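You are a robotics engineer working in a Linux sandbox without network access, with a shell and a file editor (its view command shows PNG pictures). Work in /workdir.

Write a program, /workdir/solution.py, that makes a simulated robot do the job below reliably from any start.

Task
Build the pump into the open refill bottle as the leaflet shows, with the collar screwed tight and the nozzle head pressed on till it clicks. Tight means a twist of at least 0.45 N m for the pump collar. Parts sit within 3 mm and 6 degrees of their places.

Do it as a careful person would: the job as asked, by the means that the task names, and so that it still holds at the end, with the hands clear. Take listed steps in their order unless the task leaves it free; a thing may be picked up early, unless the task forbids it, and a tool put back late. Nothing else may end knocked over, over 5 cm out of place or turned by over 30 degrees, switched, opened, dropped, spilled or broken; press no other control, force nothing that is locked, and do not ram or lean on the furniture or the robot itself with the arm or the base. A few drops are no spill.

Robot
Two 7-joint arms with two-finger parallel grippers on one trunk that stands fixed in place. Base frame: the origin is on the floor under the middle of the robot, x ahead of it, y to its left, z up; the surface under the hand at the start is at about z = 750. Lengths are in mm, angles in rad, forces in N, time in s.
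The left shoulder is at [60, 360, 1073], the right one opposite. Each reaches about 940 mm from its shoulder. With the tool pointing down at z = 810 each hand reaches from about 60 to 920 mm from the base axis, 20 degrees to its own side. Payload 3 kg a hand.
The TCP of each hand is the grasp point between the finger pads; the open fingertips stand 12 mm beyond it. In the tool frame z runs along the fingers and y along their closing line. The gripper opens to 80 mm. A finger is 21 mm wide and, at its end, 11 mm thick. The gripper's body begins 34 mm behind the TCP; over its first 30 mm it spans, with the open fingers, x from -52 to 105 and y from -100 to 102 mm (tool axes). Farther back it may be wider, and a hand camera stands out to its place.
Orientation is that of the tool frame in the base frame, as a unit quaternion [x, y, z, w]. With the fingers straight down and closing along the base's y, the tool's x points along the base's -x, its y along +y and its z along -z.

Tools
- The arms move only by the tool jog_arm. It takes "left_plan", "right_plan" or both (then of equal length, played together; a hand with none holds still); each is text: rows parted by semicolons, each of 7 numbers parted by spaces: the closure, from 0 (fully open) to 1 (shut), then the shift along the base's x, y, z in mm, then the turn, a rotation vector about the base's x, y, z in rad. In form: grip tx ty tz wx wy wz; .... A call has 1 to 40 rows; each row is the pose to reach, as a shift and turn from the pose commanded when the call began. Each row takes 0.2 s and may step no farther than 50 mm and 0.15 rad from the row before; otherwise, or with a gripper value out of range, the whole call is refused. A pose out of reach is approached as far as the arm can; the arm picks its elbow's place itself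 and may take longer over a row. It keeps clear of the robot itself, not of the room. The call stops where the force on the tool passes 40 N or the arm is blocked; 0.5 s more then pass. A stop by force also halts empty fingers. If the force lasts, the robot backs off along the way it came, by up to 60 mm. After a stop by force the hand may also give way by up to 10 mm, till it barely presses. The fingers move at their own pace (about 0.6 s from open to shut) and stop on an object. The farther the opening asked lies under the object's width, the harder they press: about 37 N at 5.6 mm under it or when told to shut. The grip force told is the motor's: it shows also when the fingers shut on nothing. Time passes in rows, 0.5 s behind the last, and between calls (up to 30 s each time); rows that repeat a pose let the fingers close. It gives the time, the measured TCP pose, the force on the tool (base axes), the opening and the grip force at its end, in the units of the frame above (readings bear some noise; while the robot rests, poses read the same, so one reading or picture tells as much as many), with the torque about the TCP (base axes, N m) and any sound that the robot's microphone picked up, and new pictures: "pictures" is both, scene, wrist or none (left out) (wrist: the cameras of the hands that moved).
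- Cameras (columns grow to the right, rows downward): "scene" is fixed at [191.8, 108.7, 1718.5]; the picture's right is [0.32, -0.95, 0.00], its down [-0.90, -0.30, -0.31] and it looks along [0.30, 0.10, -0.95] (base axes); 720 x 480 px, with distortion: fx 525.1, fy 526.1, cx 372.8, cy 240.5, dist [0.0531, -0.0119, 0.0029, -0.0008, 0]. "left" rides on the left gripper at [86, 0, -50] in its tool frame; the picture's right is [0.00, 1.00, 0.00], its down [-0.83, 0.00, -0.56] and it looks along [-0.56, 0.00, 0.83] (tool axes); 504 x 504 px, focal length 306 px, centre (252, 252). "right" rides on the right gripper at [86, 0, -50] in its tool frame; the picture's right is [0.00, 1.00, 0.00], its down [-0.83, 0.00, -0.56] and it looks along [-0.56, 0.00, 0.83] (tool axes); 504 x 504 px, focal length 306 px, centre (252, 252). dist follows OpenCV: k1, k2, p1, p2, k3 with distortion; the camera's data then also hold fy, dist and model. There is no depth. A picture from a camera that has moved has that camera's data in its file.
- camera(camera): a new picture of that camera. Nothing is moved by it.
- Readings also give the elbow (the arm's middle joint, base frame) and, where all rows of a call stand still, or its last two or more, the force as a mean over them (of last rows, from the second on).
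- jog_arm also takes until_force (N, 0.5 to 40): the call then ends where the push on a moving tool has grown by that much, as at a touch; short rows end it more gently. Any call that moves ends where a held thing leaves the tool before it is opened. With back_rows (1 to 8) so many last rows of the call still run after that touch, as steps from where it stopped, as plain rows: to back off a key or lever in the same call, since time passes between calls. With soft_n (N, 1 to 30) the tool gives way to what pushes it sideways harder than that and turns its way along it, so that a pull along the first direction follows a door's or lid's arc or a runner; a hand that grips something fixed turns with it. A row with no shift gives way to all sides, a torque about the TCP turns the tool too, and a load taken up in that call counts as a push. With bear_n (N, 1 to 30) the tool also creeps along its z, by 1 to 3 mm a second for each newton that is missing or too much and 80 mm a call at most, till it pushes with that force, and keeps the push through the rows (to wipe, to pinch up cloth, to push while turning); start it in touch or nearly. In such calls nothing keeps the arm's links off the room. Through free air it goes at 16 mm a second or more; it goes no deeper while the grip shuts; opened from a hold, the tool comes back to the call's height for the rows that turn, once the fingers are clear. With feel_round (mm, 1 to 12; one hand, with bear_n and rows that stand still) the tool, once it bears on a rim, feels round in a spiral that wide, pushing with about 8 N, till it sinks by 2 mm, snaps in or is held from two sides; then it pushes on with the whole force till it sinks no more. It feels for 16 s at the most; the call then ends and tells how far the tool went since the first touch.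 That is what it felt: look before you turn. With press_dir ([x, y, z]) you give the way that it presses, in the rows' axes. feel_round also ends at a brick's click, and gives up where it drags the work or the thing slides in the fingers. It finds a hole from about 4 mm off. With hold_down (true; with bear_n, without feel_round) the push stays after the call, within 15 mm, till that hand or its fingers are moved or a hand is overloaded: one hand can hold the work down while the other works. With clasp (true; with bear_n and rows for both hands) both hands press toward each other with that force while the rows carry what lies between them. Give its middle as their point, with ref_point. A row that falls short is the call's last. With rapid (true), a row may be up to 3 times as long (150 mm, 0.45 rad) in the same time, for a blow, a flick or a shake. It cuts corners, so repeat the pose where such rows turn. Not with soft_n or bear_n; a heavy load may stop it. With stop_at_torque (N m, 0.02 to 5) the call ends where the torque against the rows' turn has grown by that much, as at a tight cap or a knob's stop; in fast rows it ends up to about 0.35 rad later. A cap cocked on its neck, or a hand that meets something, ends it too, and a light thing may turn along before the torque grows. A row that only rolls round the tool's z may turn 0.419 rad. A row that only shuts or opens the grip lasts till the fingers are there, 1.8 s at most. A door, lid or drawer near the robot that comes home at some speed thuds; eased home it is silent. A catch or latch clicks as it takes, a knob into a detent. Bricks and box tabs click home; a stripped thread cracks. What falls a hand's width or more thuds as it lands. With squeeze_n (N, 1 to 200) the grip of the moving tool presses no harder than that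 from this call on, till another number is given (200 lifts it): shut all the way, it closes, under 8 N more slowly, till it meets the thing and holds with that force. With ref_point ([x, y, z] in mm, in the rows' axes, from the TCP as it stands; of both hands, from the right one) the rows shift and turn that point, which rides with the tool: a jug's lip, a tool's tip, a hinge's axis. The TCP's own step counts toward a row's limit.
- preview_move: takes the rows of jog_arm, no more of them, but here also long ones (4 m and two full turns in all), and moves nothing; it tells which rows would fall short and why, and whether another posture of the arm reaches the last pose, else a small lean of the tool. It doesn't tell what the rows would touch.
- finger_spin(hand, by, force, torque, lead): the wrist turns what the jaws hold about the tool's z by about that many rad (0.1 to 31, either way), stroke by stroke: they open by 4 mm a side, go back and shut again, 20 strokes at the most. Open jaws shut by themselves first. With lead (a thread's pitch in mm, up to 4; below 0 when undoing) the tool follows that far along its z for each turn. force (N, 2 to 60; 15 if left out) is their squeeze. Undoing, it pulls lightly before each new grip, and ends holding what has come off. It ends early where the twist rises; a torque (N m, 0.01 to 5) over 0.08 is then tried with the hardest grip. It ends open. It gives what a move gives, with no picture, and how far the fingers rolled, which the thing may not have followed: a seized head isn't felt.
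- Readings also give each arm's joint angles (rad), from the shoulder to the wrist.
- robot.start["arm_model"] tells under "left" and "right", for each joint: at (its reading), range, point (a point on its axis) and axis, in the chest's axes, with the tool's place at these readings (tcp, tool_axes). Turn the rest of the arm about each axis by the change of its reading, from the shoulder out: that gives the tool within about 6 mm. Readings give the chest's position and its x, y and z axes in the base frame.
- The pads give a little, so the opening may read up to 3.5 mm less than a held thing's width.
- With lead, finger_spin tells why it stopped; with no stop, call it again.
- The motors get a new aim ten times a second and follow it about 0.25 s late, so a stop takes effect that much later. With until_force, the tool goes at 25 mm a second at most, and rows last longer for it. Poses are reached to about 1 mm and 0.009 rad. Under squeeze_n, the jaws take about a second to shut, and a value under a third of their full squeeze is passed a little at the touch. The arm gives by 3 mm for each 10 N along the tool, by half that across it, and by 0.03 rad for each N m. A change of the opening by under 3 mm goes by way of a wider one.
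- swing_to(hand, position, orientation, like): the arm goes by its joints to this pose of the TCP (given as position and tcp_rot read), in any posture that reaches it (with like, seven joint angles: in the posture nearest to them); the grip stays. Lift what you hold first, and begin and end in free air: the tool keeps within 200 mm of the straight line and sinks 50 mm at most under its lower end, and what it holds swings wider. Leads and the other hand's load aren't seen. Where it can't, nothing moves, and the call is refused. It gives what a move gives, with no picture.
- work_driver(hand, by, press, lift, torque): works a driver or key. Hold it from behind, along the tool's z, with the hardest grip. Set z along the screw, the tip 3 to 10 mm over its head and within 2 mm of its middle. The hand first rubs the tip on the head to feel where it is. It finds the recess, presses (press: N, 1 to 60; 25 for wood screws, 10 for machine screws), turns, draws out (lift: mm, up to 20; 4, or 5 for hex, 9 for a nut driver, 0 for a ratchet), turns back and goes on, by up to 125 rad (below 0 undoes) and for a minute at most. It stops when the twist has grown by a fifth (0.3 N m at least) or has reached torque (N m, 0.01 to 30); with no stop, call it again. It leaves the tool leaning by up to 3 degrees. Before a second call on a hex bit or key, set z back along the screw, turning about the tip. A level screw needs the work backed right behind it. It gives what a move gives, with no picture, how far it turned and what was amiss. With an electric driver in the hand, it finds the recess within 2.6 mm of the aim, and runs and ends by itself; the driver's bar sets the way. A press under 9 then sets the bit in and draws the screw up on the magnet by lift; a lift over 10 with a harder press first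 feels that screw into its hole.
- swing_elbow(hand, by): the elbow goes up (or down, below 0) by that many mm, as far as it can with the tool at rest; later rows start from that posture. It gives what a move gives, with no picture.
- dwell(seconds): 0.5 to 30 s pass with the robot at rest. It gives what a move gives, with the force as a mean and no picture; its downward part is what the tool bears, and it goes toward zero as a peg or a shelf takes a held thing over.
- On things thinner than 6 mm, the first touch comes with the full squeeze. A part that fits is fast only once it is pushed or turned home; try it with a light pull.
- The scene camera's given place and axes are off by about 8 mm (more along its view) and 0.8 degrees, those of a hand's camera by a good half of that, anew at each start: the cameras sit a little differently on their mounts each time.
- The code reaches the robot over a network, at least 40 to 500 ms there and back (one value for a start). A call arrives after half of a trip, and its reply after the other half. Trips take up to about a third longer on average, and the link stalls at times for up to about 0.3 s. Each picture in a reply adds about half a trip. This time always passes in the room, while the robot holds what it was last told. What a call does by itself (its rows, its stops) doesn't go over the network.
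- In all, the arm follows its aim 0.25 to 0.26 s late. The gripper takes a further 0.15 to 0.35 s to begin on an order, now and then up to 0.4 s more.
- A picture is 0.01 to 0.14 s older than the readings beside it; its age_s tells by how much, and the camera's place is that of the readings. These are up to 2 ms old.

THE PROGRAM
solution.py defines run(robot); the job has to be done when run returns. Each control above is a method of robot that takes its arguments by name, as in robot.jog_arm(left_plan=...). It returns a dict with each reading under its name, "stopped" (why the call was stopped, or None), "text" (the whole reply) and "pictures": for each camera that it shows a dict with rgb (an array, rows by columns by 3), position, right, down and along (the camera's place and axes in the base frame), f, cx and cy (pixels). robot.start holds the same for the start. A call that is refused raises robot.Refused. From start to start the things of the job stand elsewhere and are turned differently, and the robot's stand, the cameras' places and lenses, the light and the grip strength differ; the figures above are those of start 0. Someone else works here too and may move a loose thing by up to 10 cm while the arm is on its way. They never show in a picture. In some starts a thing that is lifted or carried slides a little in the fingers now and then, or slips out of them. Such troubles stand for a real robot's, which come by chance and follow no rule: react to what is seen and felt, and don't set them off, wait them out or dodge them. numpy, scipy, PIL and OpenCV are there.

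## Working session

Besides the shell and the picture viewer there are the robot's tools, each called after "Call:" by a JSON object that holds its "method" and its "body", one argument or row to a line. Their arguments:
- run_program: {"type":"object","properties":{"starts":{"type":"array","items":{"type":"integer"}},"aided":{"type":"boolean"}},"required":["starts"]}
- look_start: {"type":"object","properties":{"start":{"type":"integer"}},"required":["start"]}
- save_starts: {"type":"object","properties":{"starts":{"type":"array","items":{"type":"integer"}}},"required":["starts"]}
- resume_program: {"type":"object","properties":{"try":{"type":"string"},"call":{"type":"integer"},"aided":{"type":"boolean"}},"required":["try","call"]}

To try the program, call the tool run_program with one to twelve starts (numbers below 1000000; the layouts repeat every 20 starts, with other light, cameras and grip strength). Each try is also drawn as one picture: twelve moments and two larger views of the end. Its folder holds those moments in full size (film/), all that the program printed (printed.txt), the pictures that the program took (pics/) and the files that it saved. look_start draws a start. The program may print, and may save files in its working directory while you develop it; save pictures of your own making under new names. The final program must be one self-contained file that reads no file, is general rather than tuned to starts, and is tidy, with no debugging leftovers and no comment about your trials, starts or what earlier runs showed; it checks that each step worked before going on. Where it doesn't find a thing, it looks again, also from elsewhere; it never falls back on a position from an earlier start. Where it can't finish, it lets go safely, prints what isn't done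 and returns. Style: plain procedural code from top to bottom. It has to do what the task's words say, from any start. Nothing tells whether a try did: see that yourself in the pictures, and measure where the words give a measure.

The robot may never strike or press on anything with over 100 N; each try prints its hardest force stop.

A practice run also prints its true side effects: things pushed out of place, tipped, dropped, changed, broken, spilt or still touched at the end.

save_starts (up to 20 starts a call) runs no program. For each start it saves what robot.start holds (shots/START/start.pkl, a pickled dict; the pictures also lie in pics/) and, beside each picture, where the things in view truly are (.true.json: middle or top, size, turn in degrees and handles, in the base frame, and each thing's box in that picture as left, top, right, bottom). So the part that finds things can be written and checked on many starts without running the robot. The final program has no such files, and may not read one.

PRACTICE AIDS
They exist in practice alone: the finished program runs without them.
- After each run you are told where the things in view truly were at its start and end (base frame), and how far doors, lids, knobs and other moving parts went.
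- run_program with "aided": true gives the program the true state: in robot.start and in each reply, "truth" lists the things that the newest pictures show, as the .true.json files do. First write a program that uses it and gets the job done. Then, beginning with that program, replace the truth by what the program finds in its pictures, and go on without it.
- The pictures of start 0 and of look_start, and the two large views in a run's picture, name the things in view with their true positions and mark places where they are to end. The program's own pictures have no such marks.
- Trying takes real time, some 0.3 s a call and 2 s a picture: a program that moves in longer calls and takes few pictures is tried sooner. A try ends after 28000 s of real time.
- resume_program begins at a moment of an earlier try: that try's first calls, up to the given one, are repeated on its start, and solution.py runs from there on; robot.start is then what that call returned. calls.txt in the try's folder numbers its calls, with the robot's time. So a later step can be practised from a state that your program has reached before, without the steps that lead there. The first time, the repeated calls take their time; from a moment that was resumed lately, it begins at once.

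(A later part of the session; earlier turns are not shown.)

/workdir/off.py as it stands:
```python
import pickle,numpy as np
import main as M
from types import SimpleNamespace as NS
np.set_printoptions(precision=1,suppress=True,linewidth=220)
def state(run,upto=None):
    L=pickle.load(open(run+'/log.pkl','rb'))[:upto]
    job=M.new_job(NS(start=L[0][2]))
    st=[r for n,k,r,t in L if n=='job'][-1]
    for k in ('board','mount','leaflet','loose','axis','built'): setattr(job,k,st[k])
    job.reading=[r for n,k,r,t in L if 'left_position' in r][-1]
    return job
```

```bash
cd /workdir; ls; cmp main.py solution.py && echo same; wc -l src/*.py; cat t5.py; cat pv.py; ls keep/207/pics | head -50
```

```text
__pycache__
a.txt
b.txt
br2.sh
brief.sh
build.py
c0.py
c1.py
c2.py
c3.py
cal0.py
cal1.py
calls.py
data.py
dev.py
devrun.py
drops.py
ed.py
exp1.py
exp2.py
exp3.py
g0.py
g1.py
g2.py
g3.py
g4.py
g5.py
h0.py
hv.py
keep
kin.py
lay.py
lint.py
lv.py
main.py
map.py
map2.py
map3.py
mont.py
off.py
pics
proxy.py
pv.py
recal.py
rect.py
runs
shots
shp.py
solution.py
sp0.py
sp1.py
src
start0
t.py
t1.py
t2.py
t3.py
t4.py
t5.py
tab.py
truthlib.py
wv.py
wv2.py
same
   82 src/10_head.py
  265 src/20_geometry.py
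   98 src/30_motion.py
  199 src/40_vision.py
  143 src/45_parts.py
   88 src/47_search.py
  172 src/50_plan.py
  404 src/60_task.py
 1451 total
from pv import *
import time
V=views_of('keep/207',78,114); job=job_of(7,V)
for n in ('collar','head','piston'): job.loose[n]=M.find_part(job,n,V)
def test():
    t=time.time(); G=M.part_guesses(job,'barrel',V)
    for s,g in G[:4]:
        p,q=M.fit_loose(job,'barrel',V,g,3); print(round(s,2),show(g,'barrel'),'->',show(p,'barrel'),round(q,2))
    print(show(M.find_part(job,'barrel',V),'barrel'),time.time()-t)
test()
M.STANCES['barrel']=[(90,0,8.5),(84,0,0),(78,0,0),(72,0,0),(84,0,8),(96,0,0),(102,0,0)]
test()
"""views from a run's pics folder"""
from off import *
import json,glob,cv2,re
def views_of(run,lo,hi):
    V=[]
    for f in sorted(glob.glob(run+'/pics/*.png')):
        n,h=re.search(r'(\d+)_(\w+)\.png',f).groups()
        if lo<=int(n)<=hi and h!='scene':
            p=json.load(open(f[:-3]+'json')); p['rgb']=cv2.imread(f)[...,::-1]
            lens=M.shift(*p['position']); lens[:3,:3]=np.c_[p['right'],p['down'],p['along']]; o=M.other_of(h)
            r={h+'_position':(lens@M.inv(M.LENS))[:3,3],'left_grip_width':80,'right_grip_width':80,o+'_position':M.resting(o)[:3,3],o+'_tcp_rot':M.Rotation.from_matrix(M.resting(o)[:3,:3]).as_quat()}
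            V.append(M.view_from(p,h,r))
    return V
def job_of(layout,V):
    job=M.new_job(NS(start=pickle.load(open(f'shots/{layout}/start.pkl','rb'))))
    job.board=M.find_board(job,V); job.leaflet=job.board@M.shift(160); print('cal',M.calibrate(job,V)); job.leaflet=M.find_leaflet(job,V); job.axis=M.placed(job.board,[10,0,0])[:2]
    return job
def show(p,name): return 'None' if p is None else f'mid {M.placed(p,[0,0,M.LENGTH[name]/2])} tilt {np.degrees(M.tilt_of(p)):.1f} dir {np.degrees(np.arctan2(p[1,2],p[0,2])):.1f}'
000_left.json
000_left.png
000_right.json
000_right.png
000_scene.json
000_scene.png
006_left.json
006_left.png
009_left.json
009_left.png
013_left.json
013_left.png
016_left.json
016_left.png
020_left.json
020_left.png
025_left.json
025_left.png
031_right.json
031_right.png
035_right.json
035_right.png
038_right.json
038_right.png
042_right.json
042_right.png
047_right.json
047_right.png
054_left.json
054_left.png
057_left.json
057_left.png
078_left.json
078_left.png
081_left.json
081_left.png
085_left.json
085_left.png
088_left.json
088_left.png
093_left.json
093_left.png
099_right.json
099_right.png
102_right.json
102_right.png
105_right.json
105_right.png
109_right.json
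109_right.png
```

```bash
cd /workdir; sed -n 1,520p main.py
```

```text
"""Builds the pump into the refill bottle: barrel, spring, piston, collar, nozzle head.

Poses are 4 x 4 matrices in the base frame, in mm. A part's frame has its origin at the end
that goes in first and its z along the part's axis; the nozzle head's x runs along its spout.
"""
from bisect import insort
from contextlib import suppress
from functools import cache
from itertools import chain, islice, product
from types import SimpleNamespace

import cv2
import numpy as np
from numpy import pi, radians
from numpy.linalg import inv, norm
from scipy.ndimage import gaussian_filter1d, map_coordinates
from scipy.optimize import least_squares
from scipy.spatial import ConvexHull, cKDTree
from scipy.spatial.transform import Rotation

HANDS = ("left", "right")
SIDE = {"left": 1, "right": -1}
ORDER = ("barrel", "spring", "piston", "collar", "head")
TABLE_Z = 750.0
BOARD_Z = 756.0
BOARD_HALF = np.array([125.0, 200.0])
BOTTLE_ON_BOARD = np.array([10.0, 0.0])
NECK_Z = 896.0
SPOUT_ON_BOARD = radians(-91.5)
TWIST = 0.6
HOVER = 60.0
LEAFLET_WIDTH = 420.0
WRIST_RADIUS = 52.0

# along a part's axis: its length, where it is gripped, and the place that has to meet its opening
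LENGTH = {"barrel": 150.0, "spring": 40.0, "piston": 52.0, "collar": 36.0, "head": 22.5}
GRIP_AT = {"barrel": 149.5, "spring": 38.0, "piston": 42.0, "collar": 33.0, "head": 22.0}
GUIDE_AT = {"barrel": 125.0, "spring": 0.0, "piston": 0.0, "collar": 33.0, "head": 0.0}
WIDTH = {"barrel": 22.0, "spring": 14.5, "piston": 9.6, "collar": 28.7, "head": 29.5}
SQUEEZE = {"barrel": 40, "spring": 25, "piston": 30, "collar": 35, "head": 40}
MOST_TILT = {"barrel": 0.03, "spring": 0.05, "piston": 0.035, "collar": 0.06, "head": 0.045}
# further places, down to the foot, where a part that has fallen over can be gripped, and its width there
LOWER_GRIPS = {"barrel": [(115, 22.0), (70, 6.0), (25, 6.0)], "spring": [(20, 14.5), (2, 14.5)],
               "piston": [(28, 9.6), (2, 16.2)], "collar": [(2, 42.0)], "head": [(2, 24.6)]}

# heights of a part's foot: looked at over the bottle, about to engage, deep enough to be let go, pushed for, at home
VIEW_Z = {"barrel": 920.0, "spring": 940.0, "piston": 940.0, "collar": 990.0, "head": 984.0}
ENGAGE_Z = {"barrel": 816.0, "spring": 919.0, "piston": 919.0, "collar": 921.0, "head": 957.0}
RELEASE_Z = {"barrel": 771.0, "spring": 900.0, "piston": 904.0, "collar": 902.0, "head": 944.0}
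PUSH_Z = {"barrel": 756.0, "spring": 891.0, "piston": 893.0, "collar": 884.0, "head": 928.0}
SEAT_Z = {"barrel": 764.0, "spring": 860.0, "piston": 900.0, "collar": 882.0, "head": 940.5}

# the convex pieces of each part, as heights and radii along its axis
PROFILE = {
    "barrel": [[(0, 3), (85, 3)], [(85, 3), (95, 11), (133, 11)], [(132.7, 17.5), (134.3, 17.5)], [(134, 11), (150, 11)]],
    "spring": [[(0.5, 7.25), (39.5, 7.25)]],
    "piston": [[(0, 7.3), (1.5, 8.1), (12, 8.1)], [(12, 4.9), (50.4, 4.9), (52, 4)]],
    "collar": [[(0, 21), (16.4, 21), (18, 18.5)], [(17, 14.35), (34.4, 14.35), (36, 13)]],
    "head": [[(0, 12.3), (19, 12.3)], [(19, 14.8), (21.8, 14.8), (22.5, 1)]],
}
# cuts through the spout: distance from the axis, height, radius, droop
SPOUT = [(10, 19, 3.5, 0), (34.4, 18.2, 2.9, 0.3), (41.6, 15, 2.25, 0.6)]
# how a part can come to rest: tilt and spin about its axis in degrees, height over the floor
STANCES = {
    "barrel": [(90, 0, 8.5), (84, 0, 0)],
    "spring": [(0, 0, 0), (90, 0, 0)],
    "piston": [(0, 0, 0), (94, 0, 0)],
    "collar": [(0, 0, 0), (112, 0, 0), (180, 0, 0)],
    "head": [(0, 0, 0), (83, -17, 0), (83, 197, 0), (180, 0, 0)],
}
# places to look from, for the left hand: aim on the board, distance, yaw and lean in degrees
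WIDE_LOOKS = [(0, 110, 450, 0, -20), (60, 110, 400, -15, -10), (0, 30, 390, -90, -5),
              (0, 40, 400, -170, -20), (0, 40, 360, 45, 0)]
NEAR_LOOKS = [(x, y, 340, yaw, -15) for x, y in ((-120, 270), (130, 270), (130, 50), (-120, 50)) for yaw in (20, -60)]
# places on the board to which a cramped part may be moved
SPARE_SPOTS = [(10, -150), (-30, -150), (60, -150), (-85, 0), (-85, -40), (-85, 50), (0, 170), (-80, 165), (70, 170)]


class Trouble(Exception):
    """A step that cannot be finished."""


# ---------------------------------------------------------------- geometry

def first(entry):
    return entry[0]


def shift(x=0.0, y=0.0, z=0.0):
    pose = np.eye(4)
    pose[:3, 3] = x, y, z
    return pose


def turn(x=0.0, y=0.0, z=0.0):
    pose = np.eye(4)
    pose[:3, :3] = cv2.Rodrigues(np.array([x, y, z], float))[0]
    return pose


def turn_between(a, b):
    """The rotation vector, in base axes, that turns pose a into pose b."""
    return cv2.Rodrigues(b[:3, :3] @ a[:3, :3].T)[0].ravel()


def placed(pose, points):
    return np.asarray(points, float) @ pose[:3, :3].T + pose[:3, 3]


def put_at(place, pose):
    moved = pose.copy()
    moved[:3, 3] = place
    return moved


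def pointing(yaw, lean=0.0):
    """The tool pointing down, leant away from its camera's side, then turned about the vertical."""
    return turn(z=yaw) @ turn(y=pi - lean)


def tilt_of(pose):
    return np.arccos(np.clip(pose[2, 2], -1, 1))


def yaw_of(pose):
    return np.arctan2(pose[1, 0], pose[0, 0])


def wrapped(angle):
    return (angle + pi) % (2 * pi) - pi


def ring(radius, z, count=36):
    angles = np.arange(count) * 2 * pi / count
    return np.c_[radius * np.cos(angles), radius * np.sin(angles), np.full(count, float(z))]


def corners_of(xs, ys, zs):
    return np.stack(np.meshgrid(xs, ys, zs, indexing="ij"), axis=-1).reshape(-1, 3).astype(float)


def box_skin(xs, ys, zs, gap=14.0):
    """Points on the faces of a box."""
    axes = [np.linspace(lo, hi, int(np.ceil(abs(hi - lo) / gap)) + 1) for lo, hi in (xs, ys, zs)]
    grid = corners_of(*axes)
    return grid[np.any([np.isin(grid[:, k], axes[k][[0, -1]]) for k in range(3)], axis=0)]


@cache
def part_discs(name):
    """Level discs that fill out a part: middle and radius."""
    discs = [(0, 0, z, np.interp(z, *np.transpose(piece))) for piece in PROFILE[name]
             for z in np.linspace(piece[0][0], piece[-1][0], int((piece[-1][0] - piece[0][0]) / 12) + 2)]
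    return np.array(discs + [(reach, 0, z, 3.5) for reach in (20, 30, 40) for z in (14, 21) if name == "head"])


@cache
def part_skin(name):
    """Points on the surface of a part."""
    return np.vstack([ring(radius, z, 12) + [x, y, 0] for x, y, z, radius in part_discs(name)])


@cache
def finger_skin(opening):
    half = opening / 2
    finger = np.vstack([box_skin((-10.5, 10.5), (half, half + 11), (-8, 12), 7),
                        box_skin((-10.5, 10.5), (half + 4, half + 20), (-21, -14), 11),
                        box_skin((-10.5, 10.5), (half, half + 27), (-34, -28), 11)])
    return np.vstack([finger, finger * [1, -1, 1]])


BODY_SKIN = np.vstack([
    box_skin((-20, 20), (-102, 102), (-45, -34)),
    box_skin((-30, 30), (-102, 102), (-100, -55)),
    *(np.linspace((x, side * 16, z), (back, side * 102, z), 12)
      for x, back, z in ((-36, -20, -39), (-52, -24, -45), (-52, -30, -60), (-52, -30, -76), (-41, -30, -88))
      for side in (1, -1)),
    box_skin((-52, -44), (-16, 16), (-78, -45), 9),
    box_skin((67, 105), (-20, 20), (-68, -34)),
    box_skin((30, 70), (-6, 6), (-95, -62)),
    *(ring(47, z, 16) for z in (-105, -130, -155))])
BULGE_SKIN = np.vstack([box_skin((-28, 28), (30, 94), (-155, -105)), box_skin((-12, 12), (-104, -45), (-120, -105))])
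HAND_SKIN = {hand: np.vstack([BODY_SKIN, BULGE_SKIN * [1, SIDE[hand], 1]]) for hand in HANDS}
LENS = shift(86, 0, -50) @ turn(y=-np.arctan2(0.5612, 0.8277)) @ turn(z=pi / 2)


# ---------------------------------------------------------------- what stands in the way

def floor_under(job, points):
    """Height of the board or the table under each point."""
    on_board = (abs(placed(inv(job.board), points)[..., :2]) < BOARD_HALF + 2).all(axis=-1)
    return np.where(on_board, BOARD_Z, TABLE_Z)


def obstacles(job, but=None):
    """Upright blocks in the board's frame: middle x and y, half sizes, rounding, top."""
    x, y = BOTTLE_ON_BOARD
    blocks = [(x, y, 36, 57, 0, 781), (x, y, 22, 44, 6, 856), (x, y, 16, 34, 8, 868), (x, y, 2, 12, 18, 876),
              (x, y, 0, 0, 21, 918 if job.built else NECK_Z),
              (-41, 125, 4, 15, 0, 781), (52, 125, 4, 7, 0, 781), (-71, -95, 0, 0, 12, 763), (-71, -155, 0, 0, 13, 763)]
    if "piston" in job.built:
        blocks.append((x, y, 0, 0, 7, 953))
    if "head" in job.built:
        blocks.append((x, y - 14, 0, 16, 15, 964))
    for name, pose in job.loose.items():
        if name != but:
            middles, radii = placed(inv(job.board) @ pose, part_discs(name)[:, :3]), part_discs(name)[:, 3]
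            blocks += [(x, y, 0, 0, radius, z + radius * np.sin(tilt_of(pose))) for (x, y, z), radius in zip(middles, radii)]
    return np.array(blocks, float)


def leaflet_gap(job, points):
    """How far each point keeps from the leaflet, which leans back from its foot."""
    x, y, z = np.moveaxis(placed(inv(job.leaflet), points) - [0, 0, TABLE_Z], -1, 0)
    return np.max([0.34 * z - 0.94 * x - 3, abs(y) - LEAFLET_WIDTH / 2 - 8, z - 270], axis=0)


def room(job, points, blocks):
    """How far the nearest of the points keeps from the blocks and from the leaflet."""
    local = placed(inv(job.board), points)
    beside = abs(local[:, None, :2] - blocks[:, :2]) - blocks[:, 2:4]
    beside = norm(np.maximum(beside, 0), axis=2) + np.minimum(beside.max(axis=2), 0) - blocks[:, 4]
    above = local[:, None, 2] - blocks[:, 5]
    gaps = np.hypot(np.maximum(beside, 0), np.maximum(above, 0)) + np.minimum(np.maximum(beside, above), 0)
    return min(gaps.min(), leaflet_gap(job, points).min())


def hand_room(job, hand, tool, opening, blocks):
    """The clearance of a hand at this pose."""
    body = placed(tool, HAND_SKIN[hand])
    return min(room(job, np.vstack([body, placed(tool, finger_skin(opening))]), blocks),
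               (body[:, 2] - floor_under(job, body)).min())


def wrist_room(job, hand, joints, blocks):
    wrist = wrist_points(job, hand, joints)
    return min(room(job, wrist, blocks) - WRIST_RADIUS, wrist[:, 2].min() - TABLE_Z - 120)


def other_arm_room(job, hand, tool, joints):
    """The clearance between this arm, in this posture, and the other one where it stands."""
    other = other_of(hand)
    theirs = (placed(tool_of(job, other), np.vstack([HAND_SKIN[other], finger_skin(40)])),
              wrist_points(job, other, joints_of(job, other)))
    ours = (placed(tool, np.vstack([HAND_SKIN[hand], finger_skin(80)])), wrist_points(job, hand, joints))
    return min(cKDTree(theirs[a]).query(ours[b])[0].min() - (a + b) * (WRIST_RADIUS + 14) for a in (0, 1) for b in (0, 1))


# ---------------------------------------------------------------- the arms

def other_of(hand):
    return HANDS[1 - HANDS.index(hand)]


def joints_of(job, hand):
    return np.array(job.reading[hand + "_joint angles"])


def reading_pose(reading, hand):
    tool = shift(*reading[hand + "_position"])
    tool[:3, :3] = Rotation.from_quat(reading[hand + "_tcp_rot"]).as_matrix()
    return tool


def tool_of(job, hand):
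    return reading_pose(job.reading, hand)


def arm_chain(job, hand, joints):
    """The tool's pose, and a point and the axis of each joint, at these joint angles."""
    model = job.robot.start["arm_model"][hand]
    link = shift(*job.robot.start["chest position"])
    link[:3, :3] = np.transpose(job.robot.start["chest axes"])
    points, axes = [], []
    for point, axis, angle in zip(np.array(model["point"]), np.array(model["axis"]), joints - model["at"]):
        points.append(placed(link, point))
        axes.append(link[:3, :3] @ axis)
        step = turn(*axis * angle)
        step[:3, 3] = point - step[:3, :3] @ point
        link = link @ step
    tool = shift(*model["tcp"])
    tool[:3, :3] = np.transpose(model["tool_axes"])
    return link @ tool, np.array(points), np.array(axes)


def follow(job, hand, joints, poses, spare=0.0):
    """The joint angles at each pose of a path, or None where the arm cannot follow it."""
    low, high = np.transpose(job.robot.start["arm_model"][hand]["range"])
    low, high = low + [0.1, 0.1, 0.1, 0.5, 0.1, 0.1, 0.12] + spare, high - 0.12 - spare
    postures = []
    for pose in poses:
        for _ in range(12):
            tool, points, axes = arm_chain(job, hand, joints)
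            error = np.r_[(pose - tool)[:3, 3] / 300, turn_between(tool, pose)]
            if abs(error).max() < 0.01:
                break
            slopes = np.r_[np.cross(axes, tool[:3, 3] - points).T / 300, axes.T]
            step = slopes.T @ np.linalg.solve(slopes @ slopes.T + 1e-3 * np.eye(6), error)
            joints = np.clip(joints + step * min(1, 0.4 / abs(step).max()), low, high)
        else:
            return None
        postures.append(joints)
    return postures


def wrist_points(job, hand, joints):
    """Middles of balls that fill the forearm, the cap on its inner side and the wrist."""
    tool, points, axes = arm_chain(job, hand, joints)
    back, inward = SIDE[hand] * axes[4], -SIDE[hand] * axes[5]
    forearm = [(0, -15), (0, 20), (0, 55), (0, 90), (35, 80), (70, 70), (105, 60), (140, 50), (175, 25), (210, 0), (280, 0)]
    flange = placed(tool, [(0, 0, -207), (0, 0, -240)])
    return np.vstack([points[3], points[5] + np.dot(forearm, [back, inward]), flange, (flange[0] + points[5]) / 2])


def glide(start, goal, long_way=False, step=40.0, step_turn=0.13):
    """Evenly spaced poses from start to goal; the turn about the vertical may go the long way round."""
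    *_, z, w = Rotation.from_rotvec(turn_between(start, goal)).as_quat()
    spin = wrapped(2 * np.arctan2(z, w))
    swing = turn_between(turn(z=spin) @ start, goal)
    swing = placed(turn(z=-spin), swing)
    if long_way:
        spin -= 2 * pi * np.sign(spin)
    count = int(np.ceil(max(norm((goal - start)[:3, 3]) / step, np.hypot(spin, norm(swing)) / step_turn, 0.01)))
    return [put_at((start + (goal - start) * part)[:3, 3], turn(z=spin * part) @ turn(*swing * part) @ start)
            for part in np.arange(1, count + 1) / count]


def reaches(job, hand, goal):
    """The joint angles at the goal, coming from the resting pose, or None."""
    shoulder = np.array([60, SIDE[hand] * 360, 1073])
    for long_way in (False, True) if norm(placed(goal, [0, 0, -207]) - shoulder) < 820 else ():
        postures = follow(job, hand, job.rest_joints[hand], glide(resting(hand), goal, long_way, 150, 0.5), 0.08)
        if postures:
            return postures[-1]
    return None


def can_go_on(job, hand, goal, blocks):
    """Whether the arm, as it stands, can take the tool straight to the goal with its wrist clear."""
    postures = follow(job, hand, joints_of(job, hand), glide(tool_of(job, hand), goal))
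    return bool(postures) and wrist_room(job, hand, postures[-1], blocks) > 3


def resting(hand):
    return shift(400, SIDE[hand] * 400, 1130) @ pointing(-SIDE[hand] * radians(45))


# ---------------------------------------------------------------- moving

def rows_of(job, hand, start, poses):
    """The poses as a plan of shifts and turns from the start pose."""
    closure = np.clip(1 - job.opening[hand] / 80, 0, 1)
    rows, before = [], np.zeros(3)
    for pose in poses:
        spin = turn_between(start, pose)
        further = spin * (1 - 2 * pi / max(norm(spin), 1e-6))
        before = min(spin, further, key=lambda choice: norm(choice - before))
        rows.append(" ".join(f"{value:.4f}" for value in (closure, *(pose - start)[:3, 3], *before)))
    return {hand + "_plan": ";".join(rows)}


def jog(job, hand, poses, **options):
    """Takes the tool through the poses; False if the robot stopped it."""
    start = tool_of(job, hand)
    while poses:
        count = next((k for k, pose in enumerate(poses[:40]) if norm(turn_between(start, pose)) > 2.9), 40)
        job.reading = job.robot.jog_arm(**rows_of(job, hand, start, poses[:count]), **options)
        if job.reading["stopped"]:
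            return False
        start, poses = poses[:count][-1], poses[count:]
    return True


def move(job, hand, goal, step=25.0, **options):
    """A straight move; False if the robot stopped it."""
    return jog(job, hand, glide(tool_of(job, hand), goal, step=step) + [goal], **options)


def rise(job, hand, height, step=25.0, **options):
    return move(job, hand, shift(z=height) @ tool_of(job, hand), step, **options)


def set_grip(job, hand, opening, **options):
    job.opening[hand] = opening
    jog(job, hand, [tool_of(job, hand)] * 4, **options)


def settle(job, hand, goal, point=(0, 0, 0)):
    """Small shifts until a point that rides with the tool is where the goal pose puts it."""
    for gain in (1.0, 0.7, 0.7, 0.7):
        tool = tool_of(job, hand)
        error = placed(goal, point) - placed(tool, point)
        if norm(error[:2]) < 0.4 and abs(error[2]) < 0.8:
            break
        move(job, hand, shift(*gain * error) @ tool, 8)


def route(job, hand, goal, load):
    """A path up, across and down to the goal that keeps the arm and its load clear, or None."""
    start, blocks = tool_of(job, hand), obstacles(job)
    opening = round(job.reading[hand + "_grip_width"])
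    for height, long_way in product((0, 900, 960, 1010, 1060, 1110, 1160), (False, True)):
        up, over = (shift(z=max(0, height - pose[2, 3])) @ pose for pose in (start, goal))
        climb, across = glide(start, up)[:99 * (height > start[2, 3])], glide(up, over, long_way)
        if any(hand_room(job, hand, pose, opening, blocks) < 15 for pose in across):
            continue
        if load is not None and any(room(job, placed(pose, load), blocks) < 8
                                    or placed(pose, load)[:, 2].min() < BOARD_Z + 10 for pose in across):
            continue
        path = climb + across + glide(over, goal, step=25)
        postures = follow(job, hand, joints_of(job, hand), path)
        if postures and all(wrist_room(job, hand, joints, blocks) > 3 and other_arm_room(job, hand, pose, joints) > 15
                            for pose, joints in zip(path, postures)):
            sparse = path[::-len(path) // 40][::-1]
            if "every row is in reach" in job.robot.preview_move(**rows_of(job, hand, start, sparse))["text"]:
                return path
    return None


def travel(job, hand, goal, load=None, **options):
    """Goes to the goal by a clear path; False if there is none or the tool does not arrive."""
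    path = route(job, hand, goal, load)
    if path is None or not jog(job, hand, path + [goal], **options):
        return False
    tool = tool_of(job, hand)
    return norm((goal - tool)[:3, 3]) < 8 and norm(turn_between(tool, goal)) < 0.05


def park(job, hand):
    """Takes the arm back to its resting pose, and to its resting posture if it has left that."""
    rest = resting(hand)
    stuck = norm((rest - tool_of(job, hand))[:3, 3]) > 10 and not travel(job, hand, rest)
    if stuck:
        rise(job, hand, max(0, 1080 - tool_of(job, hand)[2, 3]))
    if stuck or abs(joints_of(job, hand) - job.rest_joints[hand]).max() > 1:
        with suppress(job.robot.Refused):
            job.reading = job.robot.swing_to(hand=hand, position=list(rest[:3, 3]), like=list(job.rest_joints[hand]),
                                             orientation=list(Rotation.from_matrix(rest[:3, :3]).as_quat()))


def facing(target, distance, yaw, lean):
    """The tool pose at which the hand's camera has the target in the middle of its picture."""
    return put_at(target, pointing(yaw, lean) @ LENS) @ shift(z=-distance) @ inv(LENS)


# ---------------------------------------------------------------- pictures

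def look(job, hand):
    """A new picture of a hand's camera, with the pose it was taken from."""
    return view_from(job.robot.camera(camera=hand)["pictures"][hand], hand, job.reading)


def view_from(picture, hand, reading):
    left, _, right = np.linalg.svd(np.c_[picture["right"], picture["down"], picture["along"]])
    lens = np.eye(4)
    lens[:3, :3] = left @ right
    rgb = picture["rgb"].astype(np.float32)
    grey = cv2.cvtColor(rgb, cv2.COLOR_RGB2GRAY)
    return SimpleNamespace(hand=hand, rgb=rgb, grey=grey, light=np.percentile(grey, 75), maps={}, f=picture["f"],
                           centre=np.array([picture["cx"], picture["cy"]]) - 0.5,
                           tool=put_at(reading[hand + "_position"], lens @ inv(LENS)),
                           grips={side: reading[side + "_grip_width"] for side in HANDS},
                           other=reading_pose(reading, other_of(hand)))


def camera_of(job, view):
    return view.tool @ LENS @ job.mount[view.hand]


def pixels(job, view, points):
    seen = placed(inv(camera_of(job, view)), points)
    return seen[..., :2] / np.maximum(seen[..., 2:], 1) * view.f + view.centre


def sample(image, spots, order=1):
    return map_coordinates(image, [spots[..., 1], spots[..., 0]], order=order, mode="nearest")


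def hull_of(spots):
    """The corners of the convex hull of picture points, by index, and the outward normal of each side."""
    order = cv2.convexHull(spots.astype(np.float32), returnPoints=False).ravel()
    sides = spots[np.roll(order, -1)] - spots[order]
    return order, sides[:, ::-1] * [1, -1] / np.maximum(norm(sides, axis=1, keepdims=True), 1e-9)


def outside(spots, corners):
    """How many pixels each spot lies outside the hull of the corners."""
    order, normals = hull_of(corners)
    return (spots @ normals.T - (corners[order] * normals).sum(axis=1)).max(axis=-1)


def gripper_solids(opening, body):
    half = opening / 2
    tip = corners_of((-10.5, 10.5), (half - 0.5, half + 11.5), (-9, 12.5))
    shank = np.vstack([corners_of((-10.5, 10.5), (half + 2, half + 14), [-8]),
                       corners_of((-11, 11), (half + 3, half + 27), [-36])])
    solids = [solid * [1, side, 1] for solid in (tip, shank) for side in (1, -1)]
    return solids + body * [corners_of((-26, 26), (-102, 102), (-100, -34)), corners_of((-52, -30), (-16, 16), (-90, -45)),
                            corners_of((67, 105), (-20, 20), (-68, -34))]


def bottle_solids(job):
    body = np.vstack([corners_of((-33, 33), (-55, 55), (756, 782)), corners_of((-26, 26), (-47, 47), [858]), ring(24, 878, 8)])
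    neck = np.vstack([ring(19, 870, 12), ring(19, NECK_Z + 1, 12)])
    return [placed(job.board @ shift(*BOTTLE_ON_BOARD), solid) for solid in (body, neck)]


def in_sight(job, view, points, screens=(), margin=2.5):
    """Which points are in the picture and not covered by a gripper or by a nearer one of the screens."""
    camera = camera_of(job, view)
    grippers = [placed(view.tool, solid) for solid in gripper_solids(view.grips[view.hand], False)]
    grippers += [placed(view.other, solid) for solid in gripper_solids(view.grips[other_of(view.hand)], True)]
    free_range = np.zeros(view.grey.shape, np.float32)
    free_range[5:486, 5:498] = 5000
    for index, solid in enumerate(list(screens) + grippers):
        if placed(inv(camera), solid)[:, 2].min() > 5:
            hull = cv2.convexHull(np.rint(pixels(job, view, solid)).astype(np.int32))
            reach = norm(solid.mean(axis=0)[:2] - camera[:2, 3]) - 25 if index < len(screens) else 0
            cv2.fillConvexPoly(free_range, hull, reach)
            cv2.polylines(free_range, [hull], True, reach, int(2 * margin))
```

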